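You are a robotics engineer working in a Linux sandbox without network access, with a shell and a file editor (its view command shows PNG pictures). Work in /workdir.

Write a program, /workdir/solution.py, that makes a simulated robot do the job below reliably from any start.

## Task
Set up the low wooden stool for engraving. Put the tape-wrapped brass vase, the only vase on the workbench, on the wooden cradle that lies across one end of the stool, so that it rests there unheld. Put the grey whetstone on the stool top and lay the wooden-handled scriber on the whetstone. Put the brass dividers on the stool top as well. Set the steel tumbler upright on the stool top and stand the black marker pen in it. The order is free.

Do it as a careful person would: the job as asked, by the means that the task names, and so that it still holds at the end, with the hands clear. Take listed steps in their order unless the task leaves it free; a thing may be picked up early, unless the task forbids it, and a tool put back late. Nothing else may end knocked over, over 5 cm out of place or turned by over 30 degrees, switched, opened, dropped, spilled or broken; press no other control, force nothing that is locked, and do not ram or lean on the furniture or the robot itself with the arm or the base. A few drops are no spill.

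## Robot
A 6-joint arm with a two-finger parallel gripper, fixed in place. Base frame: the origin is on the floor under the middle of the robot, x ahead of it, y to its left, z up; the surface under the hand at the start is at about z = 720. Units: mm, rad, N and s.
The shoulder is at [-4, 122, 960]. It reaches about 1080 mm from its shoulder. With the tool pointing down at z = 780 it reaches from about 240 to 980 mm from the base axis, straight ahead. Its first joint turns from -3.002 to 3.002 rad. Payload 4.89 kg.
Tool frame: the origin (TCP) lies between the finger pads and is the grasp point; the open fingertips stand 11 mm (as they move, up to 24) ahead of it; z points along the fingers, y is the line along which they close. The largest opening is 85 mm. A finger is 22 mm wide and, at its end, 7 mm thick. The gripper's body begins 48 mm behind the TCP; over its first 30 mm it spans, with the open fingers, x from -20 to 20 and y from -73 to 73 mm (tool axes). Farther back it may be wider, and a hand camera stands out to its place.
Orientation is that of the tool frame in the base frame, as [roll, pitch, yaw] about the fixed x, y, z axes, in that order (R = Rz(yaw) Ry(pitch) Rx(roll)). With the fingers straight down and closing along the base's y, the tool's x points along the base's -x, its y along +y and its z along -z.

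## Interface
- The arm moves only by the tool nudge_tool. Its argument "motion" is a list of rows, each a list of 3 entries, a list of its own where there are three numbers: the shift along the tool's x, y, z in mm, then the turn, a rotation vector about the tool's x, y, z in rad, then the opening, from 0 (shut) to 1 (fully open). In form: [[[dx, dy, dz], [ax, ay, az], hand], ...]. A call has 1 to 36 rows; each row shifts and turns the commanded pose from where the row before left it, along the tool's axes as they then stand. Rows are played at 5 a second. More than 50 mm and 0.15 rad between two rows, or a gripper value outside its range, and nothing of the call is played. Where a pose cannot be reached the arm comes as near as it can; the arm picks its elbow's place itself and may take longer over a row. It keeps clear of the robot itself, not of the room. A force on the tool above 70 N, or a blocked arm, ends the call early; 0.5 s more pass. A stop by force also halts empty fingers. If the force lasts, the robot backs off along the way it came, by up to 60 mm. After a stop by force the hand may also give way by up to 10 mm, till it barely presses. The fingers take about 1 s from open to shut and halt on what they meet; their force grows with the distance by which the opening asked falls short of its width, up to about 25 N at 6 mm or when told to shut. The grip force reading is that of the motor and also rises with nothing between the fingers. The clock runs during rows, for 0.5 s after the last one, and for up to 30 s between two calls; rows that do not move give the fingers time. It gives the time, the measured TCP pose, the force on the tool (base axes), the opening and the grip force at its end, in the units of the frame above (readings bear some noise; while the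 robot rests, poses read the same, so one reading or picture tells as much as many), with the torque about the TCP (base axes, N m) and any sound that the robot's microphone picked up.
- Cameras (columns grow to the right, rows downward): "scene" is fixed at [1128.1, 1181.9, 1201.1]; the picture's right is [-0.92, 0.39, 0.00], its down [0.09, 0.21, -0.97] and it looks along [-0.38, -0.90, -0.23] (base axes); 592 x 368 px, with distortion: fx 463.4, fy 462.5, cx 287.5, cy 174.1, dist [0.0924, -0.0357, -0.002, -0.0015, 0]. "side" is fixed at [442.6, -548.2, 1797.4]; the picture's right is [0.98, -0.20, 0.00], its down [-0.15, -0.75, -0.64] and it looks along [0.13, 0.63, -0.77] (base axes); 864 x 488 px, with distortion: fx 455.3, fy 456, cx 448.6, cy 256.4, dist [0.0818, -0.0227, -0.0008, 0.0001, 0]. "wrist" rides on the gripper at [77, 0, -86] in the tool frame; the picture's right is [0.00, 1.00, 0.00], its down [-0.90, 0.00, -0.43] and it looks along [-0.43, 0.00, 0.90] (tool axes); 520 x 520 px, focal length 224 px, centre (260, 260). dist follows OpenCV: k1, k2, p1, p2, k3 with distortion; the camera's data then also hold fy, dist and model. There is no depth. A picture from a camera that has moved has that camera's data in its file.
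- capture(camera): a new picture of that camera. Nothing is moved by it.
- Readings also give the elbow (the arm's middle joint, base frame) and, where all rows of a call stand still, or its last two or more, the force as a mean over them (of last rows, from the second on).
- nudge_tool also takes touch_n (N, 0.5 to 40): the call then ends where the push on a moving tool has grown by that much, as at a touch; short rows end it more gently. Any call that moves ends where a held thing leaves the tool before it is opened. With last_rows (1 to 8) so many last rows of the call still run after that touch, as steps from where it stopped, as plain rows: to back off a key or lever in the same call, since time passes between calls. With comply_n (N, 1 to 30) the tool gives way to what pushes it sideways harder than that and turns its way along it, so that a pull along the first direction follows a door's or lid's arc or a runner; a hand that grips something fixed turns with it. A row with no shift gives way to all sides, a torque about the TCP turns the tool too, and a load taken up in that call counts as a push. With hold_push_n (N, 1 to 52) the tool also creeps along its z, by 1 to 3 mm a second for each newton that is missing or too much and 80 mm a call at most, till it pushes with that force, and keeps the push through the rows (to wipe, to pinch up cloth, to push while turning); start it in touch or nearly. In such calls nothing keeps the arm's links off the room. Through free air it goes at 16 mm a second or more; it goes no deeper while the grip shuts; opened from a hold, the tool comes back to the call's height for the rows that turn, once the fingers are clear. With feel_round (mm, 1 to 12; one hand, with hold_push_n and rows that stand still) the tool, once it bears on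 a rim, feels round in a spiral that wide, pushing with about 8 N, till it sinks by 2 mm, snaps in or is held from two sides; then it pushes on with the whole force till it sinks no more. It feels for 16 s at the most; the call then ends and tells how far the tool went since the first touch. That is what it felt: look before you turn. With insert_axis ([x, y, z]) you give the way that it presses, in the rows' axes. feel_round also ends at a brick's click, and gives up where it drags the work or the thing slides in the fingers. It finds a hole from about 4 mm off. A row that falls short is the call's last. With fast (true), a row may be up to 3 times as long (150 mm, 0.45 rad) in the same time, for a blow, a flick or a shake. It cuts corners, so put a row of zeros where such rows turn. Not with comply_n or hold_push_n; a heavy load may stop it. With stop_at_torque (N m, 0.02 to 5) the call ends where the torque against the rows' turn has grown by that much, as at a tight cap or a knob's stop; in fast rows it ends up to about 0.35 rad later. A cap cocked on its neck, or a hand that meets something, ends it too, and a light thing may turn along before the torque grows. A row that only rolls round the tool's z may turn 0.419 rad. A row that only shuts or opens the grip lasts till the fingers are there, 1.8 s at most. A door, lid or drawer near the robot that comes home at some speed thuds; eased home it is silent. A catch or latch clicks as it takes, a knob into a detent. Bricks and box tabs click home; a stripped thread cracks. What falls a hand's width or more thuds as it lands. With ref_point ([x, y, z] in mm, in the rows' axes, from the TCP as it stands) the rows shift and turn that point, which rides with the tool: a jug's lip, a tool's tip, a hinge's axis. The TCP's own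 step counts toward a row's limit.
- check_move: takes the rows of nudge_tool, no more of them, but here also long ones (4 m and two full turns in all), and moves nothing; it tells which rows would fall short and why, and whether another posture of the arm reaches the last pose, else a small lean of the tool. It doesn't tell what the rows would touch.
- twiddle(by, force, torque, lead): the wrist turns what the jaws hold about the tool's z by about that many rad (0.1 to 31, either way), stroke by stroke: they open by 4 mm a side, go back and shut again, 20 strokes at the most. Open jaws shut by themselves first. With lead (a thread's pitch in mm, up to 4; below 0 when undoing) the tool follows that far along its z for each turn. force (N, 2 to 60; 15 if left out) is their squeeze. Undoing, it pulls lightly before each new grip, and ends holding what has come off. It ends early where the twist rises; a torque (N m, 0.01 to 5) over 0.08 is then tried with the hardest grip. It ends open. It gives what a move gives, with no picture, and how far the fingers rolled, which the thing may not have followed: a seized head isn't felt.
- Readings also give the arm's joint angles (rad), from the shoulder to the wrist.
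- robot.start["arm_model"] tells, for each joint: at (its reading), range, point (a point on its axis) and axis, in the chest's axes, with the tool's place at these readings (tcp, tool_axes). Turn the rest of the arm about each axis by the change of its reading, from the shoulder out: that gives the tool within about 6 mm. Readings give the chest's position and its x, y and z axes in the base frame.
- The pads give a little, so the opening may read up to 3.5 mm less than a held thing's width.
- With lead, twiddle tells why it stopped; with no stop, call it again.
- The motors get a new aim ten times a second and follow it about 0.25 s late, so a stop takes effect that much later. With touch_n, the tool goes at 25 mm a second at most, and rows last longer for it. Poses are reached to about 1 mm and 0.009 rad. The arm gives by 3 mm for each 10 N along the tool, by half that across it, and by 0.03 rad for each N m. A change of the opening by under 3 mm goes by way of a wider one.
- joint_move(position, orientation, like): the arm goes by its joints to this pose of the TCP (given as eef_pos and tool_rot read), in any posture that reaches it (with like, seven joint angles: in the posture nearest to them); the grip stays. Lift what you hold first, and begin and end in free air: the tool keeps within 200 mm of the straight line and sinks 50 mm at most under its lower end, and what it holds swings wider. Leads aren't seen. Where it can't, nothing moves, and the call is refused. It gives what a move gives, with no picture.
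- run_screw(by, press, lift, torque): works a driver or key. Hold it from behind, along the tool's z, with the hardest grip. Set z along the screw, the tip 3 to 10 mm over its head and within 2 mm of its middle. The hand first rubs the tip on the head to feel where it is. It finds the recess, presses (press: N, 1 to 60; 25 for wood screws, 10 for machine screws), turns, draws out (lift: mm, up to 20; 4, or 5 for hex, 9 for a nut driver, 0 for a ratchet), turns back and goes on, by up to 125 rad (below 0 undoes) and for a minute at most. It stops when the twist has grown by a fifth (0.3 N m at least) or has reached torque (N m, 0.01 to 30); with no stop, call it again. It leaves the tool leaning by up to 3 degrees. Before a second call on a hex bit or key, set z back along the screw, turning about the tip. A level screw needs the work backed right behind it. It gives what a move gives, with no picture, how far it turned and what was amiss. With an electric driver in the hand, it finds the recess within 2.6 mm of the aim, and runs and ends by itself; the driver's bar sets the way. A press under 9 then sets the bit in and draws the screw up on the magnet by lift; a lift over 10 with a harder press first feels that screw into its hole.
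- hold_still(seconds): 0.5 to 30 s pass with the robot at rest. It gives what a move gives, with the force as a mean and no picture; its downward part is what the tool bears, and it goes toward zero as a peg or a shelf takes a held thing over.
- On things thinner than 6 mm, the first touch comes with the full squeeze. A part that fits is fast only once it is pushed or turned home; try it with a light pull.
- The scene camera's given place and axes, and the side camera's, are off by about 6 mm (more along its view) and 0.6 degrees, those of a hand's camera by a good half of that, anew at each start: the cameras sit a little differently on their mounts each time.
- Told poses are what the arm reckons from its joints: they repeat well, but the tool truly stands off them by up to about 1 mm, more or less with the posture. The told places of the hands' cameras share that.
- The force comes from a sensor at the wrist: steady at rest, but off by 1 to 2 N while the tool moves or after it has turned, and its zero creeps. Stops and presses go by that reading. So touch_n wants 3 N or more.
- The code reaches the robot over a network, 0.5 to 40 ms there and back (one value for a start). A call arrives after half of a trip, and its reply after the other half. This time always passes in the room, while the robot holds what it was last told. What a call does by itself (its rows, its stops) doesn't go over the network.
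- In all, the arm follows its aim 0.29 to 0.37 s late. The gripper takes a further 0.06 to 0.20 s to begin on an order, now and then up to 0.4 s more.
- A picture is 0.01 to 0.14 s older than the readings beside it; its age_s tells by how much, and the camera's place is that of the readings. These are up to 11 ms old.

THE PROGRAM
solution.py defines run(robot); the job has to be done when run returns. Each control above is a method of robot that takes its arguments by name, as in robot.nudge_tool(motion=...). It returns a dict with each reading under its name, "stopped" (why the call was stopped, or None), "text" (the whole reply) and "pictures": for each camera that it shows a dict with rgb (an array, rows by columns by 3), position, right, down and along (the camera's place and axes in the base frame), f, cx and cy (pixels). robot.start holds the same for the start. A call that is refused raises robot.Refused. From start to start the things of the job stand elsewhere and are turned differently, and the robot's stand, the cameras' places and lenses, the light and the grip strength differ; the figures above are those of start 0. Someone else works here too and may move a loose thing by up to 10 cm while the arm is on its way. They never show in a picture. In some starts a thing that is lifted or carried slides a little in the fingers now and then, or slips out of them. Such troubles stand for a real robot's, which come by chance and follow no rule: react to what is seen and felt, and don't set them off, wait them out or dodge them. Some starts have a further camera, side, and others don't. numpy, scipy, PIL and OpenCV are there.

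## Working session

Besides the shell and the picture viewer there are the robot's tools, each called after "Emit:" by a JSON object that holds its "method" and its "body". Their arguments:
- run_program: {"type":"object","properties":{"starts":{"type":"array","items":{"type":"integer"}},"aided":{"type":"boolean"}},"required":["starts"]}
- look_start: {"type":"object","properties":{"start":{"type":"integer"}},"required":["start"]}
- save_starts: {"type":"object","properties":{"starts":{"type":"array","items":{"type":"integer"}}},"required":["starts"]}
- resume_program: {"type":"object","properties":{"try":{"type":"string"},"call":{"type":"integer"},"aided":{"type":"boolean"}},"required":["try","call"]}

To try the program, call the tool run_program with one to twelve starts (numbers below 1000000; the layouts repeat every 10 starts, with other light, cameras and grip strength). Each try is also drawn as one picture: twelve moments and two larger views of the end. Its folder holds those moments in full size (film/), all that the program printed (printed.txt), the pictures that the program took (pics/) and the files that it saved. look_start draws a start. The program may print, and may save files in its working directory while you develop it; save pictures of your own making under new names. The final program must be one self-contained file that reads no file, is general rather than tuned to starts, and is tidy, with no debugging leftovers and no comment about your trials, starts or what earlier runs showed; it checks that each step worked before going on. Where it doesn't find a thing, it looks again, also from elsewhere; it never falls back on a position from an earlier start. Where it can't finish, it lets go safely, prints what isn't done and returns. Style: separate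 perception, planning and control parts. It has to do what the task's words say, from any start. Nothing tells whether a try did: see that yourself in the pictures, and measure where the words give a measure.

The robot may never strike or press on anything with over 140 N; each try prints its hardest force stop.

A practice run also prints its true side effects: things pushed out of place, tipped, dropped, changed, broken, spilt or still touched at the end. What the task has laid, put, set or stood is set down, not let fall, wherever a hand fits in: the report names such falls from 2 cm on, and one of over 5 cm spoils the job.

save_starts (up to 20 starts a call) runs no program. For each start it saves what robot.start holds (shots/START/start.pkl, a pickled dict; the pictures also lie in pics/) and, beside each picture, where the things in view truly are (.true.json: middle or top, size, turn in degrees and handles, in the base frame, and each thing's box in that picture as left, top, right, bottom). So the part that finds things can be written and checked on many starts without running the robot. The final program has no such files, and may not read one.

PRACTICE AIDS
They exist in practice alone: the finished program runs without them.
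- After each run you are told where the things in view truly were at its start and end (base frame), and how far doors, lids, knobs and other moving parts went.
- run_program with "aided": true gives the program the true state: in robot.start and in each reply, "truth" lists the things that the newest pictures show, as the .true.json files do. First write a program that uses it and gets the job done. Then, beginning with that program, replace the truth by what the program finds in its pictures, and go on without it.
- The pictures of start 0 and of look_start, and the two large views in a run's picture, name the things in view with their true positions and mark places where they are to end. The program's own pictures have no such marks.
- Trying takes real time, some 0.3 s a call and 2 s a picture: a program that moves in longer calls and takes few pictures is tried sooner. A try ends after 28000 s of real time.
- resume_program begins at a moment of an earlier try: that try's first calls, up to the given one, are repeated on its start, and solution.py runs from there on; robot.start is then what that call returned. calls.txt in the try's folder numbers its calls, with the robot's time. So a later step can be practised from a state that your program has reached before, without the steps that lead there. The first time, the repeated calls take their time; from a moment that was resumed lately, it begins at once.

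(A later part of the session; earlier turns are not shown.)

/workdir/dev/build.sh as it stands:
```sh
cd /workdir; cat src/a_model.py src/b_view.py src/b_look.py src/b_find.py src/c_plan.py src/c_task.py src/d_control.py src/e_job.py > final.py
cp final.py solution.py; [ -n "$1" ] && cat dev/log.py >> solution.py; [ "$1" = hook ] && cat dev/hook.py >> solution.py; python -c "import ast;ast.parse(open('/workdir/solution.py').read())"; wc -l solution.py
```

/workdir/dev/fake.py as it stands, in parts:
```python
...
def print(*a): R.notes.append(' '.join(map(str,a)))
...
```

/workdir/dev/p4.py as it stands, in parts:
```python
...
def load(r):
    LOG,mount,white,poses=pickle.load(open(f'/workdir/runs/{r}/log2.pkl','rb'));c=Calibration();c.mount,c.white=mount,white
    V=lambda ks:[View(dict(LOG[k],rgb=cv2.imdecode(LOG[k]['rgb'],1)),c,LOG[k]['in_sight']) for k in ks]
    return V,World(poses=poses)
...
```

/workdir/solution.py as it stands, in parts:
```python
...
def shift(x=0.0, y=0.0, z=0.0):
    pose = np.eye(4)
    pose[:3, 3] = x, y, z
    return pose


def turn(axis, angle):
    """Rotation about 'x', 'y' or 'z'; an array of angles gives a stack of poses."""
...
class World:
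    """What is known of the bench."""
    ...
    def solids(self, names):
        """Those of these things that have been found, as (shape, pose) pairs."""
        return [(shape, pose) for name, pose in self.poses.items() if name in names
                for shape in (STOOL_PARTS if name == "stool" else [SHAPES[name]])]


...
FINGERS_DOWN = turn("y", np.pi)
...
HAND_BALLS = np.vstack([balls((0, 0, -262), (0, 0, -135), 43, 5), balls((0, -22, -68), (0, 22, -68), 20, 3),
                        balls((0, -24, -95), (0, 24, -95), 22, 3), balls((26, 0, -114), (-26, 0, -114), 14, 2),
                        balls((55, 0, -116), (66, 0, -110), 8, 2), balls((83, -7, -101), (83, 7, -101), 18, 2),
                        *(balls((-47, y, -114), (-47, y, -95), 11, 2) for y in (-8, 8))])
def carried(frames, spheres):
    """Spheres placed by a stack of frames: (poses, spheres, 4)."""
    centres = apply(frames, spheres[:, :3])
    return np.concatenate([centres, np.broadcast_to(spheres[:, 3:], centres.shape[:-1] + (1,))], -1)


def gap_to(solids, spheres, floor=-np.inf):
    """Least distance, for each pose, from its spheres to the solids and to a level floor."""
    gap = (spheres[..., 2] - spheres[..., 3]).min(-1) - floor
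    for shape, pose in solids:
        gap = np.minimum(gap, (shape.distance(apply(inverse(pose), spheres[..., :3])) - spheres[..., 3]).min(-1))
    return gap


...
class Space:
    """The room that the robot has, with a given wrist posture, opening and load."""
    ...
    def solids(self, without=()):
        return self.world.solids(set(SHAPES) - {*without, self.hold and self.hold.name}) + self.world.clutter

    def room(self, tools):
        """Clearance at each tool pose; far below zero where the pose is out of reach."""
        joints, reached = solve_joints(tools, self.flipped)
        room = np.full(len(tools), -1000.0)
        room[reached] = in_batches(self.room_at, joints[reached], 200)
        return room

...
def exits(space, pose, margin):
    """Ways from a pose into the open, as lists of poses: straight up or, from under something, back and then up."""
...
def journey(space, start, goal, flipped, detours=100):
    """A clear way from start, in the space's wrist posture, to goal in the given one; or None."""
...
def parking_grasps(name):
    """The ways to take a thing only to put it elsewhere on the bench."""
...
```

Emit:
{"method": "run_program", "body": {"starts": [100,101,102,103,104,106,107,108,109], "aided": true}}

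```text
start 100: the program ran to its end; ended at 302 s after 144 calls; force stops 0; side effects: tumbler tipped; picture: runs/034_start100/film.png
truly, at the start (base frame, mm): tape-wrapped brass vase middle [374.0, -169.0, 856.0], turned -136.0 degrees; wooden vase cradle middle [999.0, 158.0, 994.0], turned 90.0 degrees; whetstone middle [404.0, 274.0, 732.0], turned 59.0 degrees; stool top top [760.0, 146.0, 975.0], turned 90.0 degrees; engraving scriber middle [853.0, 212.0, 980.0], turned -170.0 degrees; brass dividers middle [401.0, 105.0, 724.0], turned -16.0 degrees; steel tumbler middle [772.0, 630.0, 781.0], turned -57.0 degrees; marker pen middle [419.0, 423.0, 728.0], turned -180.0 degrees
truly, at the end (base frame, mm): tape-wrapped brass vase middle [374.0, -169.0, 856.0], turned -136.0 degrees; wooden vase cradle middle [999.0, 158.0, 994.0], turned 90.0 degrees; whetstone middle [404.0, 274.0, 732.0], turned 59.0 degrees; stool top top [760.0, 146.0, 975.0], turned 90.0 degrees; engraving scriber middle [853.0, 212.0, 980.0], turned -170.0 degrees; brass dividers middle [401.0, 105.0, 724.0], turned -16.0 degrees; steel tumbler middle [523.0, 1075.0, 756.0], turned 42.0 degrees; marker pen middle [368.0, 409.0, 728.0], turned 15.0 degrees; kitchen scale middle [620.0, 1220.0, 729.0], turned -90.0 degrees
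truly, parts that move: dividers leg turns from 0 (shut) to 70 (open) degrees: 0 at the start, 0 to 0 on the way, 0 at the end; foot end cradle nut turns from 0 (shut) to 10080 (open) degrees: 0 at the start, 0 to 0 on the way, -0 at the end; sliding cradle bar slides from 0 (shut) to 35 (open) mm: -0 at the start, -0 to -0 on the way, 0 at the end; neck end cradle nut turns from 0 (shut) to 10080 (open) degrees: 0 at the start, 0 to 0 on the way, 0 at the end; tiny key turns from -40 (shut) to 40 (open) degrees: -0 at the start, -0 to -0 on the way, -0 at the end; cycle key turns from -40 (shut) to 40 (open) degrees: 0 at the start, 0 to 0 on the way, 0 at the end
case 0 a move fell short
case 0 [772. 630. 781.] 0 -63.0
case 1 [768. 470. 758.] 84 -93.0
case 2 it slipped out of the fingers
case 2 [ 523. 1075.  756.] 86 132.0
Not done: the vase is not on the cradle; the whetstone is not on the stool; the scriber is not on the whetstone; the dividers is not on the stool; the tumbler is not on the stool; the pen is not in the tumbler

start 101: the program ran to its end; ended at 439 s after 203 calls; force stops 0; side effects: tumbler tipped; picture: runs/034_start101/film.png
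truly, at the start (base frame, mm): tape-wrapped brass vase middle [417.0, 120.0, 856.0], turned -22.0 degrees; wooden vase cradle middle [949.0, 208.0, 994.0], turned 90.0 degrees; whetstone middle [402.0, 364.0, 732.0], turned -93.0 degrees; stool top top [710.0, 196.0, 975.0], turned 90.0 degrees; engraving scriber middle [803.0, 262.0, 980.0], turned -170.0 degrees; brass dividers middle [276.0, 237.0, 724.0], turned 3.0 degrees; steel tumbler middle [543.0, 864.0, 781.0], turned -92.0 degrees; marker pen middle [369.0, 473.0, 728.0], turned -180.0 degrees
truly, at the end (base frame, mm): tape-wrapped brass vase middle [417.0, 120.0, 856.0], turned -22.0 degrees; wooden vase cradle middle [949.0, 208.0, 994.0], turned 90.0 degrees; whetstone middle [402.0, 364.0, 732.0], turned -93.0 degrees; stool top top [710.0, 196.0, 975.0], turned 90.0 degrees; engraving scriber middle [803.0, 262.0, 980.0], turned -170.0 degrees; brass dividers middle [276.0, 237.0, 724.0], turned 3.0 degrees; steel tumbler middle [612.0, 440.0, 759.0], turned 9.0 degrees; marker pen middle [369.0, 473.0, 728.0], turned -180.0 degrees; marker cap middle [369.0, 434.0, 728.0], turned 180.0 degrees; low work stool middle [780.0, 196.0, 853.0], turned 90.0 degrees; white wrapper strip middle [827.0, 529.0, 720.0], its own corners [[847.0, 531.0, 720.0], [845.0, 538.0, 720.0], [806.0, 527.0, 720.0], [808.0, 520.0, 720.0]], 100% lying open; black rag middle [946.0, 582.0, 724.0], its own corners [[1002.0, 556.0, 721.0], [966.0, 643.0, 722.0], [913.0, 633.0, 721.0], [913.0, 515.0, 725.0]], 100% lying open; dividers leg middle [241.0, 232.0, 724.0], turned to 0.0 degrees (shut 0.0, open 70.0); grey cord middle [890.0, 109.0, 993.0]
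truly, parts that move: sliding cradle bar slides from 0 (shut) to 35 (open) mm: -0 at the start, -0 to -0 on the way, -0 at the end; kitchen scale tare button slides from 0 (shut) to 2 (open) mm: -0 at the start, -0 to -0 on the way, -0 at the end; dividers leg turns from 0 (shut) to 70 (open) degrees: 0 at the start, 0 to 0 on the way, 0 at the end
case 0 [663. 515. 756.] 86 21.0
case 1 [626. 422. 759.] 86 -3.0
case 2 [610. 466. 759.] 84 -132.0
case 3 [612. 440. 759.] 86 114.0
Not done: the vase is not on the cradle; the whetstone is not on the stool; the scriber is not on the whetstone; the dividers is not on the stool; the tumbler is not on the stool; the pen is not in the tumbler

start 102: the program ran to its end; ended at 396 s after 187 calls; force stops 0; side effects: tumbler tipped; steel tumbler was let fall 2 cm into its place; picture: runs/034_start102/film.png
truly, at the start (base frame, mm): tape-wrapped brass vase middle [377.0, 13.0, 856.0], turned 61.0 degrees; wooden vase cradle middle [807.0, 606.0, 994.0], turned 135.0 degrees; whetstone middle [110.0, 445.0, 732.0], turned 95.0 degrees; stool top top [646.0, 428.0, 975.0], turned 135.0 degrees; engraving scriber middle [666.0, 541.0, 980.0], turned -125.0 degrees; brass dividers middle [413.0, 232.0, 726.0], turned 100.0 degrees; steel tumbler middle [80.0, 709.0, 781.0], turned 118.0 degrees; marker pen middle [209.0, 383.0, 728.0], turned -135.0 degrees
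truly, at the end (base frame, mm): tape-wrapped brass vase middle [377.0, 13.0, 856.0], turned 61.0 degrees; wooden vase cradle middle [807.0, 606.0, 994.0], turned 135.0 degrees; whetstone middle [110.0, 445.0, 732.0], turned 95.0 degrees; stool top top [646.0, 428.0, 975.0], turned 135.0 degrees; engraving scriber middle [666.0, 541.0, 980.0], turned -125.0 degrees; brass dividers middle [413.0, 232.0, 726.0], turned 100.0 degrees; steel tumbler middle [554.0, 677.0, 760.0], turned -85.0 degrees; marker pen middle [209.0, 383.0, 728.0], turned -135.0 degrees; white wrapper strip middle [493.0, 746.0, 720.0], its own corners [[506.0, 762.0, 720.0], [500.0, 766.0, 720.0], [481.0, 731.0, 720.0], [487.0, 727.0, 720.0]], 100% lying open; low work stool middle [696.0, 478.0, 853.0], turned 135.0 degrees; neck end cradle nut middle [779.0, 702.0, 994.0], turned to 0.0 degrees (shut 0.0, open 10080.0); black rag middle [540.0, 868.0, 724.0], its own corners [[599.0, 890.0, 721.0], [512.0, 925.0, 722.0], [482.0, 881.0, 721.0], [565.0, 798.0, 725.0]], 100% lying open; sliding cradle bar middle [829.0, 624.0, 994.0], slid to -0.0 (shut 0.0, open 35.0); grey cord middle [836.0, 494.0, 993.0]; green wrapper scrap middle [532.0, 938.0, 720.0], its own corners [[549.0, 938.0, 720.0], [522.0, 952.0, 720.0], [515.0, 939.0, 720.0], [543.0, 925.0, 720.0]], 100% lying open; fennel sachet strip middle [621.0, 957.0, 722.0], turned 142.0 degrees
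truly, parts that move: dividers leg turns from 0 (shut) to 70 (open) degrees: 0 at the start, 0 to 0 on the way, 0 at the end; sliding cradle bar slides from 0 (shut) to 35 (open) mm: -0 at the start, -0 to -0 on the way, -0 at the end; neck end cradle nut turns from 0 (shut) to 10080 (open) degrees: 0 at the start, 0 to 0 on the way, 0 at the end; foot end cradle nut turns from 0 (shut) to 10080 (open) degrees: 0 at the start, 0 to 0 on the way, 0 at the end; kitchen scale tare button slides from 0 (shut) to 2 (open) mm: -0 at the start, -0 to -0 on the way, -0 at the end; long silver key turns from -40 (shut) to 40 (open) degrees: 0 at the start, 0 to 0 on the way, 0 at the end; cycle key turns from -40 (shut) to 40 (open) degrees: 0 at the start, 0 to 0 on the way, 0 at the end
case 0 [352. 427. 761.] 86 93.0
case 1 [519. 609. 760.] 86 75.0
case 2 [563. 689. 759.] 86 3.0
case 3 a move fell short
case 3 [554. 677. 760.] 86 3.0
Not done: the vase is not on the cradle; the whetstone is not on the stool; the scriber is not on the whetstone; the dividers is not on the stool; the tumbler is not on the stool; the pen is not in the tumbler

start 103: the program ran to its end; ended at 424 s after 196 calls; force stops 0; side effects: tumbler tipped; picture: runs/034_start103/film.png
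truly, at the start (base frame, mm): tape-wrapped brass vase middle [346.0, -24.0, 856.0], turned -97.0 degrees; wooden vase cradle middle [949.0, 208.0, 994.0], turned 90.0 degrees; whetstone middle [264.0, 512.0, 732.0], turned -140.0 degrees; stool top top [710.0, 196.0, 975.0], turned 90.0 degrees; engraving scriber middle [803.0, 262.0, 980.0], turned -170.0 degrees; brass dividers middle [237.0, 221.0, 724.0], turned -78.0 degrees; steel tumbler middle [664.0, 624.0, 781.0], turned -161.0 degrees; marker pen middle [369.0, 473.0, 728.0], turned -180.0 degrees
truly, at the end (base frame, mm): tape-wrapped brass vase middle [346.0, -24.0, 856.0], turned -97.0 degrees; wooden vase cradle middle [949.0, 208.0, 994.0], turned 90.0 degrees; whetstone middle [264.0, 512.0, 732.0], turned -140.0 degrees; stool top top [710.0, 196.0, 975.0], turned 90.0 degrees; engraving scriber middle [803.0, 262.0, 980.0], turned -170.0 degrees; brass dividers middle [237.0, 221.0, 724.0], turned -78.0 degrees; steel tumbler middle [835.0, 532.0, 758.0], turned 149.0 degrees; marker pen middle [369.0, 473.0, 728.0], turned -180.0 degrees; black rag middle [946.0, 582.0, 724.0], its own corners [[1002.0, 556.0, 721.0], [966.0, 643.0, 722.0], [913.0, 633.0, 721.0], [913.0, 515.0, 725.0]], 100% lying open; green wrapper scrap middle [990.0, 637.0, 720.0], its own corners [[1001.0, 625.0, 720.0], [992.0, 654.0, 720.0], [978.0, 650.0, 720.0], [988.0, 621.0, 720.0]], 100% lying open; low work stool middle [780.0, 196.0, 853.0], turned 90.0 degrees; neck end cradle nut middle [997.0, 296.0, 994.0], turned to 0.0 degrees (shut 0.0, open 10080.0); fennel sachet strip middle [1066.0, 588.0, 722.0], turned 97.0 degrees; foil scrap middle [1051.0, 719.0, 720.0], its own corners [[1065.0, 715.0,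 720.0], [1056.0, 725.0, 720.0], [1040.0, 727.0, 720.0], [1044.0, 709.0, 720.0]], 100% lying open; key bunch middle [1072.0, 685.0, 721.0], turned 90.0 degrees; long silver key middle [1090.0, 647.0, 721.0], turned to 0.0 degrees (shut -40.0, open 40.0)
truly, parts that move: foot end cradle nut turns from 0 (shut) to 10080 (open) degrees: 0 at the start, 0 to 0 on the way, -0 at the end; sliding cradle bar slides from 0 (shut) to 35 (open) mm: -0 at the start, -0 to -0 on the way, 0 at the end; neck end cradle nut turns from 0 (shut) to 10080 (open) degrees: 0 at the start, 0 to 0 on the way, 0 at the end; cycle key turns from -40 (shut) to 40 (open) degrees: 0 at the start, 0 to 0 on the way, 0 at the end; dividers leg turns from 0 (shut) to 70 (open) degrees: 0 at the start, 0 to 0 on the way, 0 at the end; long silver key turns from -40 (shut) to 40 (open) degrees: 0 at the start, 0 to 0 on the way, 0 at the end
case 0 [579. 541. 756.] 86 -6.0
case 1 [ 655.  180. 1011.] 86 -147.0
case 2 [647. 504. 758.] 87 30.0
case 3 [835. 532. 758.] 87 42.0
Not done: the vase is not on the cradle; the whetstone is not on the stool; the scriber is not on the whetstone; the dividers is not on the stool; the tumbler is not on the stool; the pen is not in the tumbler

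start 104: the program ran to its end; ended at 131 s after 42 calls; force stops 1, the hardest at 70 N; side effects: tumbler tipped; picture: runs/034_start104/film.png
truly, at the start (base frame, mm): tape-wrapped brass vase middle [459.0, -156.0, 856.0], turned 114.0 degrees; wooden vase cradle middle [999.0, 208.0, 994.0], turned 90.0 degrees; whetstone middle [340.0, 458.0, 732.0], turned 103.0 degrees; stool top top [760.0, 196.0, 975.0], turned 90.0 degrees; engraving scriber middle [853.0, 262.0, 980.0], turned -170.0 degrees; brass dividers middle [366.0, 127.0, 724.0], turned -18.0 degrees; steel tumbler middle [705.0, 586.0, 781.0], turned -157.0 degrees; marker pen middle [419.0, 473.0, 728.0], turned -180.0 degrees
truly, at the end (base frame, mm): tape-wrapped brass vase middle [459.0, -156.0, 856.0], turned 114.0 degrees; wooden vase cradle middle [1037.0, 200.0, 994.0], turned 88.0 degrees; whetstone middle [340.0, 458.0, 732.0], turned 103.0 degrees; stool top top [796.0, 196.0, 975.0], turned 88.0 degrees; engraving scriber middle [891.0, 259.0, 980.0], turned -172.0 degrees; brass dividers middle [366.0, 127.0, 724.0], turned -18.0 degrees; steel tumbler middle [481.0, 242.0, 759.0], turned -99.0 degrees; marker pen middle [419.0, 473.0, 728.0], turned -180.0 degrees; dividers leg middle [332.0, 133.0, 724.0], turned to 0.0 degrees (shut 0.0, open 70.0); marker cap middle [419.0, 434.0, 728.0], turned 180.0 degrees; low work stool middle [867.0, 194.0, 853.0], turned 88.0 degrees; fluted vase crown middle [778.0, -101.0, 758.0], turned 100.0 degrees
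truly, parts that move: dividers leg turns from 0 (shut) to 70 (open) degrees: 0 at the start, 0 to 0 on the way, 0 at the end; sliding cradle bar slides from 0 (shut) to 35 (open) mm: -0 at the start, -0 to -0 on the way, -0 at the end; neck end cradle nut turns from 0 (shut) to 10080 (open) degrees: 0 at the start, 0 to 0 on the way, 0 at the end
look a move was stopped: stopped in row 5: the force on the tool passed its limit at 70 N (the readings are from after the stop); the commanded pose is now the measured one
Not done: the vase is not on the cradle; the whetstone is not on the stool; the scriber is not on the whetstone; the dividers is not on the stool; the tumbler is not on the stool; the pen is not in the tumbler

start 106: the program ran to its end; ended at 405 s after 199 calls; force stops 0; side effects: tumbler tipped; steel tumbler was let fall 3 cm into its place; picture: runs/034_start106/film.png
truly, at the start (base frame, mm): tape-wrapped brass vase middle [438.0, -137.0, 856.0], turned 174.0 degrees; wooden vase cradle middle [999.0, -142.0, 994.0], turned 90.0 degrees; whetstone middle [442.0, -5.0, 732.0], turned -41.0 degrees; stool top top [760.0, -154.0, 975.0], turned 90.0 degrees; engraving scriber middle [853.0, -88.0, 980.0], turned -170.0 degrees; brass dividers middle [416.0, -349.0, 724.0], turned -76.0 degrees; steel tumbler middle [674.0, 450.0, 781.0], turned 94.0 degrees; marker pen middle [419.0, 123.0, 728.0], turned -180.0 degrees
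truly, at the end (base frame, mm): tape-wrapped brass vase middle [438.0, -137.0, 856.0], turned 174.0 degrees; wooden vase cradle middle [999.0, -142.0, 994.0], turned 90.0 degrees; whetstone middle [442.0, -5.0, 732.0], turned -41.0 degrees; stool top top [760.0, -154.0, 975.0], turned 90.0 degrees; engraving scriber middle [853.0, -88.0, 980.0], turned -170.0 degrees; brass dividers middle [416.0, -349.0, 724.0], turned -76.0 degrees; steel tumbler middle [666.0, 58.0, 760.0], turned -94.0 degrees; marker pen middle [419.0, 123.0, 728.0], turned -180.0 degrees; low work stool middle [831.0, -154.0, 853.0], turned 90.0 degrees; marker cap middle [419.0, 84.0, 728.0], turned 180.0 degrees; white wrapper strip middle [877.0, 179.0, 720.0], its own corners [[897.0, 181.0, 720.0], [895.0, 188.0, 720.0], [856.0, 177.0, 720.0], [858.0, 170.0, 720.0]], 100% lying open; black rag middle [996.0, 232.0, 724.0], its own corners [[1052.0, 206.0, 721.0], [1016.0, 293.0, 722.0], [963.0, 283.0, 721.0], [963.0, 165.0, 725.0]], 100% lying open; grey cord middle [941.0, -241.0, 993.0]; sliding cradle bar middle [1028.0, -144.0, 994.0], slid to 0.0 (shut 0.0, open 35.0)
truly, parts that move: dividers leg turns from 0 (shut) to 70 (open) degrees: 0 at the start, 0 to 0 on the way, 0 at the end; sliding cradle bar slides from 0 (shut) to 35 (open) mm: -0 at the start, -0 to -0 on the way, 0 at the end; kitchen scale tare button slides from 0 (shut) to 2 (open) mm: -0 at the start, -0 to -0 on the way, -0 at the end; tiny key turns from -40 (shut) to 40 (open) degrees: -0 at the start, -0 to -0 on the way, -0 at the end; long silver key turns from -40 (shut) to 40 (open) degrees: 0 at the start, 0 to 0 on the way, 0 at the end; cycle key turns from -40 (shut) to 40 (open) degrees: 0 at the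 start, 0 to 0 on the way, 0 at the end
case 0 it slipped out of the fingers
case 0 [727. 495. 757.] 86 42.0
case 1 [832. 192. 758.] 87 66.0
case 2 it slipped out of the fingers
case 2 [824. 197. 758.] 87 66.0
case 3 [666.  58. 760.] 86 -177.0
Not done: the vase is not on the cradle; the whetstone is not on the stool; the scriber is not on the whetstone; the dividers is not on the stool; the tumbler is not on the stool; the pen is not in the tumbler

start 107: the program ran to its end; ended at 261 s after 117 calls; force stops 0; side effects: tumbler tipped; picture: runs/034_start107/film.png
truly, at the start (base frame, mm): tape-wrapped brass vase middle [318.0, 84.0, 856.0], turned 89.0 degrees; wooden vase cradle middle [949.0, 207.0, 994.0], turned 90.0 degrees; whetstone middle [337.0, 325.0, 732.0], turned 65.0 degrees; stool top top [710.0, 196.0, 975.0], turned 90.0 degrees; engraving scriber middle [803.0, 262.0, 980.0], turned -170.0 degrees; brass dividers middle [289.0, 210.0, 724.0], turned -171.0 degrees; steel tumbler middle [615.0, 662.0, 781.0], turned -149.0 degrees; marker pen middle [369.0, 473.0, 728.0], turned -180.0 degrees
truly, at the end (base frame, mm): tape-wrapped brass vase middle [318.0, 84.0, 856.0], turned 89.0 degrees; wooden vase cradle middle [949.0, 207.0, 994.0], turned 90.0 degrees; whetstone middle [337.0, 325.0, 732.0], turned 65.0 degrees; stool top top [710.0, 196.0, 975.0], turned 90.0 degrees; engraving scriber middle [803.0, 262.0, 980.0], turned -170.0 degrees; brass dividers middle [289.0, 210.0, 724.0], turned -171.0 degrees; steel tumbler middle [986.0, 559.0, 757.0], turned -148.0 degrees; marker pen middle [369.0, 473.0, 728.0], turned -180.0 degrees; white wrapper strip middle [827.0, 529.0, 720.0], its own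 corners [[847.0, 531.0, 720.0], [845.0, 538.0, 720.0], [807.0, 527.0, 720.0], [808.0, 520.0, 720.0]], 100% lying open; black rag middle [947.0, 583.0, 723.0], its own corners [[1007.0, 560.0, 722.0], [966.0, 645.0, 722.0], [913.0, 633.0, 721.0], [914.0, 514.0, 724.0]], 100% lying open; green wrapper scrap middle [990.0, 637.0, 720.0], its own corners [[1001.0, 624.0, 720.0], [992.0, 654.0, 720.0], [979.0, 650.0, 720.0], [988.0, 620.0, 720.0]], 100% lying open; fennel sachet strip middle [1066.0, 587.0, 722.0], turned 97.0 degrees; foil scrap middle [1052.0, 719.0, 720.0], its own corners [[1066.0, 715.0, 720.0], [1056.0, 725.0, 720.0], [1040.0, 727.0, 720.0], [1045.0, 709.0, 720.0]], 100% lying open; key bunch middle [1073.0, 685.0, 721.0], turned 90.0 degrees; cycle key middle [1087.0, 666.0, 725.0], turned to 0.0 degrees (shut -40.0, open 40.0); long silver key middle [1090.0, 646.0, 721.0], turned to 0.0 degrees (shut -40.0, open 40.0)
truly, parts that move: dividers leg turns from 0 (shut) to 70 (open) degrees: 0 at the start, 0 to 0 on the way, 0 at the end; sliding cradle bar slides from 0 (shut) to 35 (open) mm: -0 at the start, -0 to -0 on the way, 0 at the end; long silver key turns from -40 (shut) to 40 (open) degrees: 0 at the start, 0 to 0 on the way, 0 at the end; cycle key turns from -40 (shut) to 40 (open) degrees: 0 at the start, 0 to 0 on the way, 0 at the end
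case 0 [ 658.  176. 1011.] 86 39.0
case 1 [986. 559. 757.] 86 -63.0
Not done: the vase is not on the cradle; the whetstone is not on the stool; the scriber is not on the whetstone; the dividers is not on the stool; the tumbler is not on the stool; the pen is not in the tumbler

start 108: the program ran to its end; ended at 381 s after 186 calls; force stops 0; side effects: tumbler tipped; picture: runs/034_start108/film.png
truly, at the start (base frame, mm): tape-wrapped brass vase middle [452.0, 11.0, 856.0], turned 45.0 degrees; wooden vase cradle middle [999.0, 258.0, 994.0], turned 90.0 degrees; whetstone middle [380.0, 261.0, 732.0], turned -166.0 degrees; stool top top [760.0, 246.0, 975.0], turned 90.0 degrees; engraving scriber middle [853.0, 312.0, 980.0], turned -170.0 degrees; brass dividers middle [269.0, 222.0, 724.0], turned 115.0 degrees; steel tumbler middle [455.0, 687.0, 781.0], turned 38.0 degrees; marker pen middle [419.0, 523.0, 728.0], turned -180.0 degrees
truly, at the end (base frame, mm): tape-wrapped brass vase middle [452.0, 11.0, 856.0], turned 45.0 degrees; wooden vase cradle middle [998.0, 259.0, 994.0], turned 91.0 degrees; whetstone middle [380.0, 261.0, 732.0], turned -166.0 degrees; stool top top [759.0, 245.0, 975.0], turned 91.0 degrees; engraving scriber middle [852.0, 311.0, 980.0], turned -169.0 degrees; brass dividers middle [269.0, 222.0, 724.0], turned 115.0 degrees; steel tumbler middle [744.0, 587.0, 756.0], turned -35.0 degrees; marker pen middle [419.0, 523.0, 728.0], turned -180.0 degrees; white wrapper strip middle [877.0, 579.0, 720.0], its own corners [[897.0, 581.0, 720.0], [895.0, 588.0, 720.0], [856.0, 577.0, 720.0], [858.0, 570.0, 720.0]], 100% lying open; black rag middle [996.0, 632.0, 724.0], its own corners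 [[1052.0, 606.0, 721.0], [1016.0, 693.0, 722.0], [963.0, 683.0, 721.0], [963.0, 565.0, 725.0]], 100% lying open; low work stool middle [830.0, 246.0, 853.0], turned 91.0 degrees; green wrapper scrap middle [1040.0, 687.0, 720.0], its own corners [[1051.0, 675.0, 720.0], [1042.0, 704.0, 720.0], [1028.0, 700.0, 720.0], [1038.0, 671.0, 720.0]], 100% lying open; neck end cradle nut middle [1046.0, 348.0, 994.0], turned to 0.0 degrees (shut 0.0, open 10080.0); marker cap middle [419.0, 484.0, 728.0], turned 180.0 degrees; fennel sachet strip middle [1116.0, 638.0, 722.0], turned 97.0 degrees; sliding cradle bar middle [1027.0, 257.0, 994.0], slid to 0.0 (shut 0.0, open 35.0)
truly, parts that move: dividers leg turns from 0 (shut) to 70 (open) degrees: 0 at the start, 0 to 0 on the way, 0 at the end; sliding cradle bar slides from 0 (shut) to 35 (open) mm: -0 at the start, -0 to -0 on the way, 0 at the end; foot end cradle nut turns from 0 (shut) to 10080 (open) degrees: 0 at the start, 0 to 0 on the way, 0 at the end; neck end cradle nut turns from 0 (shut) to 10080 (open) degrees: 0 at the start, 0 to 0 on the way, 0 at the end; long silver key turns from -40 (shut) to 40 (open) degrees: 0 at the start, 0 to 0 on the way, 0 at the end; cycle key turns from -40 (shut) to 40 (open) degrees: 0 at the start, 0 to 0 on the way, 0 at the end
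case 0 [504. 316. 759.] 88 -111.0
case 1 [744. 587. 756.] 86 39.0
case 2 the hand met something on its way in
case 2 [744. 587. 756.] 86 36.0
case 3 the hand met something on its way in
case 3 [744. 587. 756.] 86 39.0
Not done: the vase is not on the cradle; the whetstone is not on the stool; the scriber is not on the whetstone; the dividers is not on the stool; the tumbler is not on the stool; the pen is not in the tumbler

start 109: the program ran to its end; ended at 393 s after 187 calls; force stops 0; side effects: tumbler tipped; picture: runs/034_start109/film.png
truly, at the start (base frame, mm): tape-wrapped brass vase middle [344.0, -118.0, 856.0], turned 64.0 degrees; wooden vase cradle middle [949.0, 208.0, 994.0], turned 90.0 degrees; whetstone middle [269.0, 232.0, 732.0], turned 97.0 degrees; stool top top [710.0, 196.0, 975.0], turned 90.0 degrees; engraving scriber middle [803.0, 262.0, 980.0], turned -170.0 degrees; brass dividers middle [233.0, 391.0, 724.0], turned -67.0 degrees; steel tumbler middle [437.0, 792.0, 781.0], turned -123.0 degrees; marker pen middle [369.0, 473.0, 728.0], turned -180.0 degrees
truly, at the end (base frame, mm): tape-wrapped brass vase middle [344.0, -118.0, 856.0], turned 64.0 degrees; wooden vase cradle middle [949.0, 208.0, 994.0], turned 90.0 degrees; whetstone middle [269.0, 232.0, 732.0], turned 97.0 degrees; stool top top [710.0, 196.0, 975.0], turned 90.0 degrees; engraving scriber middle [803.0, 262.0, 980.0], turned -170.0 degrees; brass dividers middle [233.0, 391.0, 724.0], turned -67.0 degrees; steel tumbler middle [712.0, 176.0, 1012.0], turned 100.0 degrees; marker pen middle [369.0, 473.0, 728.0], turned -180.0 degrees; low work stool middle [780.0, 196.0, 853.0], turned 90.0 degrees; grey cord middle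 [890.0, 109.0, 993.0]; sliding cradle bar middle [977.0, 206.0, 994.0], slid to 0.0 (shut 0.0, open 35.0); foot end cradle nut middle [997.0, 113.0, 994.0], turned to 0.0 degrees (shut 0.0, open 10080.0); neck end cradle nut middle [997.0, 296.0, 994.0], turned to 0.0 degrees (shut 0.0, open 10080.0)
truly, parts that move: dividers leg turns from 0 (shut) to 70 (open) degrees: 0 at the start, 0 to 0 on the way, 0 at the end; foot end cradle nut turns from 0 (shut) to 10080 (open) degrees: 0 at the start, 0 to 0 on the way, 0 at the end; sliding cradle bar slides from 0 (shut) to 35 (open) mm: -0 at the start, -0 to -0 on the way, 0 at the end; neck end cradle nut turns from 0 (shut) to 10080 (open) degrees: 0 at the start, 0 to 0 on the way, 0 at the end
case 0 [ 733.  170. 1011.] 86 6.0
case 1 [ 677.  157. 1011.] 86 102.0
case 2 [ 709.  154. 1012.] 86 -3.0
case 3 it slipped out of the fingers
case 3 [ 712.  176. 1012.] 86 3.0
Not done: the vase is not on the cradle; the whetstone is not on the stool; the scriber is not on the whetstone; the dividers is not on the stool; the tumbler is not on the stool; the pen is not in the tumbler
```

```bash
cd /workdir && bash dev/build.sh && cmp solution.py dev/good_033.py; for r in 104 100 102 108; do echo "=== $r"; grep -v "^    find\|truth moved" runs/034_start$r/out.txt | cut -c1-200 | head -42; done; cat runs/034_start104/calls.txt | tail -18
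```

```text
1777 solution.py
=== 104
    go 0 [649.8 607.  921. ] z [ 0.2 -0.1 -1. ]  t62 27s
    go 0 [629.5 556.1 800. ] z [ 0.9  0.3 -0.3] flip t91 21s
    feel False off [ 0.9 -0.8  0.5] F [-0.5, -0.9, -0.4] w 85.3
    grip 0 -> 68.0 at [705.5 584.8 770.6]
    go 0 [469.3 240.  827.7] z [-0.3  0.1 -1. ]  t114 21s
    feel False off [-0.2  0.8 -0.6] F [-0.2, -0.1, -1.0] w 67.2
    feel True off [ 0.6 -0.7 14.6] F [0.0, -0.1, -0.1] w 67.2
    grip 85.0 -> 85.3 at [469.9 238.8 759.1]
    STOP stopped in row 5: the force on the tool passed its limit at 70 N (the readings are from after the stop); the commanded pose is now the measured one [547.8 220.9 836.6]
    go raised a move was stopped: stopped in row 5: the force on the tool passed its limit at 70 N (the readings are from after the stop); the commanded pose is now the measured one [547.8 220.9 836.6
>>> look a move was stopped: stopped in row 5: the force on the tool passed its limit at 70 N (the readings are from after the stop); the commanded pose is now the measured one
>>> Not done: the vase is not on the cradle; the whetstone is not on the stool; the scriber is not on the whetstone; the dividers is not on the stool; the tumbler is not on the stool; the pen is not i
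end real 408 t 130.9 {'stool': array([828.5, 194.6, 975. ]), 'cradle': array([ 978.5,  202.1, 1013. ]), 'vase': array([ 460. , -157.6,  856. ]), 'tumbler': array([478.9, 243.5, 758.2]), 'whetstone': a
=== 100
    go 0 [754.2 616.1 933.4] z [ 0.2  0.2 -0.9]  t63 27s
    go raised a move fell short [710.7 577.6 809.5] w 85.3
>>> case 0 a move fell short
    feel False off [-0.1 -2.3 -6.1] F [0.2, 0.0, -0.3] w 85.3
    go 0 [ 741.5  596.9 1029.9] z [ 0.2  0.2 -0.9]  t103 9s
>>> case 0 [772. 630. 781.] 0 -63.0
    go 0 [701.2 591.7 799.6] z [ 0.8  0.4 -0.3] flip t158 11s
    feel False off [ 1.1  0.3 -0.4] F [0.1, -0.3, 0.0] w 85.3
    grip 0 -> 68.7 at [772.9 630.4 769.8]
    go 0 [762.6 481.1 828.8] z [ 0.6  0.3 -0.7] flip t173 8s
    feel False off [0.5 0.4 0.3] F [-0.3, 0.2, -1.1] w 68.7
    feel True off [ 0.   0.2 12.8] F [0.9, 0.5, 1.1] w 68.7
    grip 85.0 -> 85.3 at [762.1 481.3 759.5]
    go 0 [ 722.1  339.2 1011.8] z [-0.1  0.1 -1. ]  t200 11s
>>> case 1 [768. 470. 758.] 84 -93.0
    feel False off [ 0.2 -0.   0.1] F [0.3, 0.0, 0.0] w 85.3
    grip 0 -> 68.5 at [768.9 481.1 757.5]
    play raised it slipped out of the fingers [ 514.5  487.9 1014.1] w 0.0
    go raised it slipped out of the fingers [ 514.5  487.9 1014.1] w 0.0
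>>> case 2 it slipped out of the fingers
    feel False off [ 1.3  0.3 -0.6] F [-0.4, 0.4, 0.3] w 40.0
>>> case 2 [ 523. 1075.  756.] 86 132.0
no plan
>>> Not done: the vase is not on the cradle; the whetstone is not on the stool; the scriber is not on the whetstone; the dividers is not on the stool; the tumbler is not on the stool; the pen is not i
end real 590 t 302.3 {'stool': array([826.5, 144. , 975. ]), 'cradle': array([ 980.3,  155.3, 1013. ]), 'vase': array([ 373.5, -169.6,  858.5]), 'tumbler': array([ 523.1, 1074.9,  756. ]), 'whetstone'
=== 102
    go 0 [ 89.7 765.8 922.8] z [-0.  -0.2 -1. ]  t61 26s
    feel False off [0.8 0.  0.1] F [0.0, 0.0, 0.1] w 85.2
    grip 0 -> 68.4 at [ 81.2 711.2 770.3]
    go 0 [351.2 416.7 830.1] z [ 0.  -0.3 -1. ]  t90 11s
    feel False off [-0.1 -0.3  0.2] F [0.2, -0.4, -1.1] w 68.4
    feel True off [ 0.3 -0.3 13.8] F [-0.2, 0.0, -1.3] w 68.4
    grip 85.0 -> 85.2 at [352.  415.8 762.8]
>>> case 0 [352. 427. 761.] 86 93.0
    feel False off [-0.2  0.4  0.2] F [0.1, -0.1, 0.4] w 85.2
    grip 0 -> 68.4 at [352.2 416.2 760.3]
    go 0 [511.6 601.1 829.7] z [ 0.6 -0.1 -0.8]  t166 8s
    feel False off [-0.4  0.4  0.1] F [-0.1, 0.0, -0.8] w 68.4
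    feel True off [ 0.2 -0.6 14.7] F [0.3, -0.4, -0.2] w 68.4
    grip 85.0 -> 85.2 at [511.4 600.7 762.2]
>>> case 1 [519. 609. 760.] 86 75.0
    go 0 [478.5 552.7 819.5] z [ 0.4  0.5 -0.7]  t231 9s
    feel False off [ 0.9 -0.3 -0.1] F [-0.4, -0.1, 0.6] w 85.2
    grip 0 -> 69.2 at [517.1 597.7 759.3]
    go 1 [552.1 686.3 829.1] z [ 0.6  0.1 -0.8]  t263 33s
    feel False off [ 0.  -0.3  0.9] F [-0.3, 0.4, -0.8] w 69.2
    feel True off [-0.8  0.2 11.9] F [0.8, 0.6, 0.5] w 69.2
    grip 85.0 -> 85.2 at [550.8 686.4 759.1]
>>> case 2 [563. 689. 759.] 86 3.0
    feel False off [ 1.1 -0.  -0. ] F [0.0, -0.6, 0.3] w 85.2
    grip 0 -> 69.6 at [552.8 688.5 758.4]
>>> case 3 a move fell short
    grip 85 -> 85.2 at [513.8 689.8 814.8]
    feel False off [ 1.5 -2.7 -8.8] F [0.0, 0.3, -0.3] w 85.2
>>> case 3 [554. 677. 760.] 86 3.0
>>> Not done: the vase is not on the cradle; the whetstone is not on the stool; the scriber is not on the whetstone; the dividers is not on the stool; the tumbler is not on the stool; the pen is not i
end real 712 t 396.3 {'stool': array([686.5, 481.6, 975. ]), 'cradle': array([ 790.7,  588.8, 1013. ]), 'vase': array([380.8,  12.5, 856. ]), 'tumbler': array([553.8, 677. , 760. ]), 'whetstone': arra
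=== 108
    go 0 [463.7 707.8 932.7] z [ 0.   0.1 -1. ]  t60 26s
    go 0 [401.8 624.5 801.9] z [ 0.6  0.7 -0.3] flip t80 16s
    feel False off [-0.2  0.5 -0.3] F [0.2, -0.6, -0.7] w 85.2
    grip 0 -> 69.1 at [452.9 687.6 772.2]
    go 0 [509.  323.  826.1] z [ 0.4  0.1 -0.9] flip t99 15s
    feel False off [-0.2 -0.1  0.5] F [-0.3, 0.1, -0.3] w 69.1
    feel True off [-0.1 -0.1 15.5] F [0.1, 0.1, -0.8] w 69.1
    grip 85.0 -> 85.2 at [509.1 323.3 760.9]
    go 0 [ 594.   234.2 1094.6] z [ 0.1  0.2 -1. ]  t127 13s
>>> case 0 [504. 316. 759.] 88 -111.0
    feel False off [0.  0.5 0.4] F [0.1, -0.5, 0.5] w 85.2
    grip 0 -> 69.1 at [508.1 326.8 758.7]
    go 0 [736.  572.1 829.6] z [ 0.3 -0.2 -0.9]  t195 16s
    feel False off [ 0.1  0.6 -0.2] F [-0.3, -0.4, 0.3] w 69.1
    feel True off [-1.3  3.1  7.9] F [-0.6, 0.4, 0.5] w 68.8
    grip 85.0 -> 84.9 at [735.8 576.1 756.1]
>>> case 1 [744. 587. 756.] 86 39.0
    feel True off [ 2.5  7.1 20.7] F [-0.2, -0.1, -0.1] w 84.9
    grip 85.0 -> 84.9 at [737.9 587.3 776. ]
>>> case 2 the hand met something on its way in
    feel False off [ 0.   0.  -0.2] F [0.1, 0.0, 0.0] w 84.9
>>> case 2 [744. 587. 756.] 86 36.0
    feel True off [ 2.9  5.7 19. ] F [0.4, 0.2, 0.4] w 84.9
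    grip 85.0 -> 84.9 at [737.8 586.  774.1]
>>> case 3 the hand met something on its way in
    feel False off [ 0.1 -0.2  0. ] F [-0.1, 0.1, 0.0] w 84.9
>>> case 3 [744. 587. 756.] 86 39.0
>>> Not done: the vase is not on the cradle; the whetstone is not on the stool; the scriber is not on the whetstone; the dividers is not on the stool; the tumbler is not on the stool; the pen is not i
end real 704 t 380.9 {'stool': array([824.7, 247.4, 977.5]), 'cradle': array([ 976.3,  255.9, 1015.5]), 'vase': array([451.6,  12.9, 858.5]), 'tumbler': array([743.9, 586.9, 756. ]), 'whetstone': arra
25 65.2 s nudge_tool
26 65.2 s capture
27 85.2 s nudge_tool
28 86.9 s joint_move
29 90.9 s nudge_tool
30 95.1 s nudge_tool
31 96.9 s nudge_tool
32 98.7 s nudge_tool
33 103.0 s nudge_tool
34 104.7 s joint_move
35 109.1 s nudge_tool
36 113.5 s nudge_tool
37 116.1 s nudge_tool
38 119.3 s nudge_tool
39 120.9 s nudge_tool
40 122.7 s nudge_tool
41 129.2 s hold_still
42 130.9 s nudge_tool
```

View /workdir/runs/034_start104/film.png

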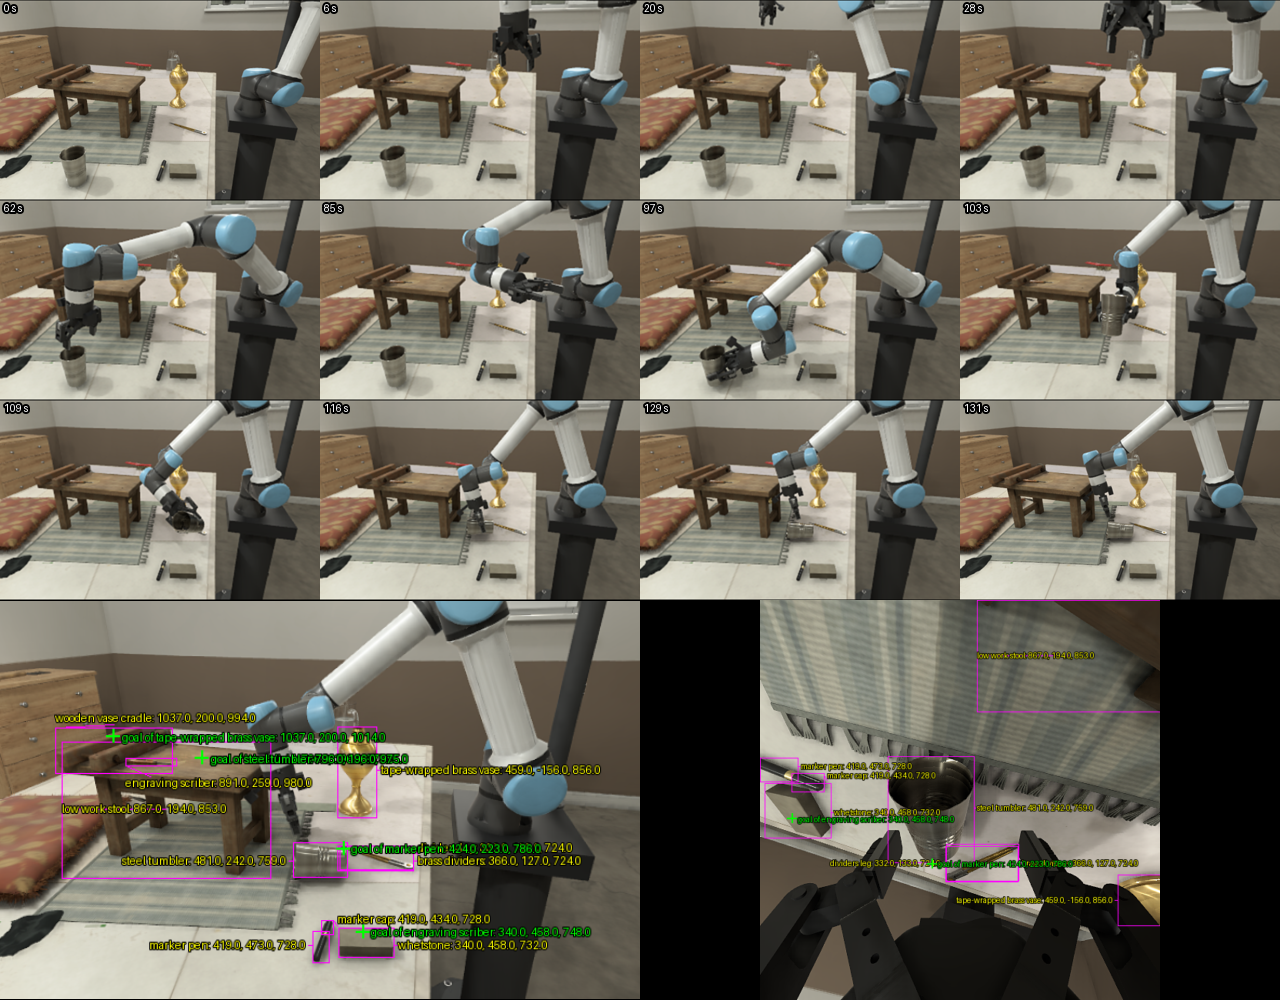

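```bash
cd /workdir && sed -n 80,140p dev/fake.py; cat > dev/x104.py <<'EOF'
import sys,json,glob,pickle
exec(open(sys.argv[1]).read())
np.set_printoptions(precision=2,suppress=True,linewidth=200)
LOG,mount,white,poses=pickle.load(open('runs/034_start104/log2.pkl','rb'))
f=sorted(glob.glob('runs/034_start104/pics/*_wrist.json'))[-1];print(f)
w=World(poses=poses);P=poses['tumbler']
# the hand withdrawn from the laid tumbler, camera towards the stool
for g in parking_grasps('tumbler'):
    T=P@g.tool
    if np.linalg.norm(T[:3,2]-(-.3,.1,-.95))<.2 and T[0,0]>0 and abs(T[2,1])<.06:
        A=P@g.ready;sp=Space(w,False,85.)
        print(A[:3,3],'room',sp.room(A[None]))
        for way in exits(sp,A,25): print('   ',[p[:3,3].round() for p in way[1:]],sp.room(np.array(way)))
EOF
python dev/x104.py solution.py; grep -n "" runs/034_start102/calls.txt | sed -n 146,158p; sed -n 24,33p runs/034_start100/calls.txt
```

```text
class Finder:
    def __init__(s,world,name,views): s.name,s.views=name,views
    def seen(s):
        if s.name not in R.w.poses: return 0
        m=middle(s.name,R.w.poses[s.name]);n=0
        for p,_ in s.views:
            l=apply(inverse(p['C']),m[None])[0];line=np.linspace(m+15*UP,p['C'][:3,3],30)
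            n+=bool(l[2]>0 and abs(l[0])<1.1*l[2] and -1.1*l[2]<l[1]<.7*l[2] and (s.name=='stool' or gap_to(R.w.solids([k for k in ('stool','vase','tumbler') if k!=s.name and s.name!='cradle']),np.c_[line,np.zeros(30)][None])[0]>0))
        return n
    def find(s,c,r,out=()):
        if s.seen() and np.hypot(*(middle(s.name,R.w.poses[s.name])-c)[:2])<r: return Sighting(.6,R.w.poses[s.name].copy())
        return Sighting()
    def track(s): return R.w.poses[s.name].copy() if s.seen() else None
Lookout.views=lambda s,shots:shots
other_brassware=lambda w,v:list(R.w.clutter)
_take=Job.take
def take(s,n,g): R.want=(n,g);return _take(s,n,g)
Job.take=take
_pg=plan_grasp
def plan_grasp(w,a,f,n,failed):
    r=_pg(w,a,f,n,failed)
    if r[0].cost>50 and not r[0].parking: R.notes.append(f'{n} grasp cost {r[0].cost:.0f}')
    if R.mover==n:
        R.mover=None;old=R.w.poses[n]
        for _ in range(99):
            d=R.rng.uniform(40,100)*unit(R.rng.normal(size=2));P=shift(*d)@old
            if free(R.w,n,P,15) and ground(R.w,n,P[None,:3,3])==ground(R.w,n,old[None,:3,3]): R.w.poses[n]=P;R.notes.append(f'moved {n} {middle(n,P)}');break
    return r
def print(*a): R.notes.append(' '.join(map(str,a)))
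if __name__=='__main__':
  for seed in (range(int(sys.argv[2]),int(sys.argv[3])) if ',' not in sys.argv[2] else map(int,sys.argv[2].strip(',').split(','))):
    R=Fake(seed);t=time.time()
    if VERB: builtins.print({n:(middle(n,p),round(np.degrees(heading(p)))) for n,p in R.w.poses.items()})
    try: run(R)
    except Exception: R.notes.append(traceback.format_exc()[-600:])
    N=[n for n,_ in itertools.groupby(R.notes)]
    builtins.print(seed,'OK ' if N[-1].startswith('The stool') else 'FAIL',f'{time.time()-t:.0f}s t{R.t:.0f}',' | '.join(N[:-1] if N[-1].startswith('The stool') else N),flush=True)
runs/034_start104/pics/031_wrist.json
[490.04 247.1  839.26] room [-1000.]
    [] [-1000.]
146:146 315.8 s capture
147:147 319.2 s nudge_tool
148:148 319.2 s capture
149:149 324.2 s nudge_tool
150:150 324.2 s capture
151:151 328.6 s nudge_tool
152:152 332.9 s nudge_tool
153:153 334.7 s nudge_tool
154:154 337.5 s nudge_tool
155:155 340.6 s nudge_tool
156:156 343.7 s nudge_tool
157:157 350.2 s hold_still
158:158 352.6 s nudge_tool
24 62.6 s capture
25 68.0 s nudge_tool
26 68.0 s capture
27 78.6 s nudge_tool
28 80.4 s joint_move
29 83.7 s nudge_tool
30 86.8 s nudge_tool
31 93.3 s hold_still
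32 96.6 s nudge_tool
33 98.3 s joint_move
```

```bash
cd /workdir && cat > dev/xroute.py <<'EOF'
"""Random ways between cramped poses round the stool: does any planned way cut into something?"""
import sys,time
exec(open(sys.argv[1]).read())
np.set_printoptions(precision=0,suppress=True,linewidth=200)
rng=np.random.default_rng(1)
w=World(poses={'stool':shift(826,196,975),'cradle':shift(978,205,1013),'vase':shift(978,205,1013)})
home=shift(420,200,1150)@FINGERS_DOWN;bad=none=n=0;t=time.time()
while n<150:
    T=shift(rng.uniform(430,950),rng.uniform(0,480),rng.uniform(750,900))@turn('z',rng.uniform(-3.14,3.14))@turn('y',rng.uniform(-1.2,1.2))@FINGERS_DOWN
    sp=Space(w,bool(rng.integers(2)),85.)
    r=sp.room(T[None])[0]
    if not 6<r<30 or gap_to(w.solids({'stool'}),carried(T[None],HAND_BALLS))[0]>40: continue
    n+=1;way=journey(sp,T,home,False)
    if way is None: none+=1;continue
    m=1e9
    for leg in way:
        if isinstance(leg,Crossing): sp=replace(sp,flipped=False)
        else: m=min(m,sp.room(leg).min())
    if m<0: bad+=1;print('cuts in by',round(-m),T[:3,3],(100*T[:3,2]))
print('bad',bad,'no way',none,'of',n,round(time.time()-t),'s')
EOF
export OMP_NUM_THREADS=1 OPENBLAS_NUM_THREADS=1; python dev/xroute.py solution.py
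```

```text
cuts in by 34 [735. 448. 886.] [-29.  41. -87.]
cuts in by 37 [467. 269. 866.] [-51.  14. -85.]
cuts in by 36 [462. 298. 890.] [-56.  25. -79.]
cuts in by 40 [620. 419. 823.] [  -0.    1. -100.]
cuts in by 48 [636.   5. 800.] [-10. -10. -99.]
cuts in by 34 [522. 304. 798.] [ -9.  11. -99.]
bad 6 no way 16 of 150 133 s
```

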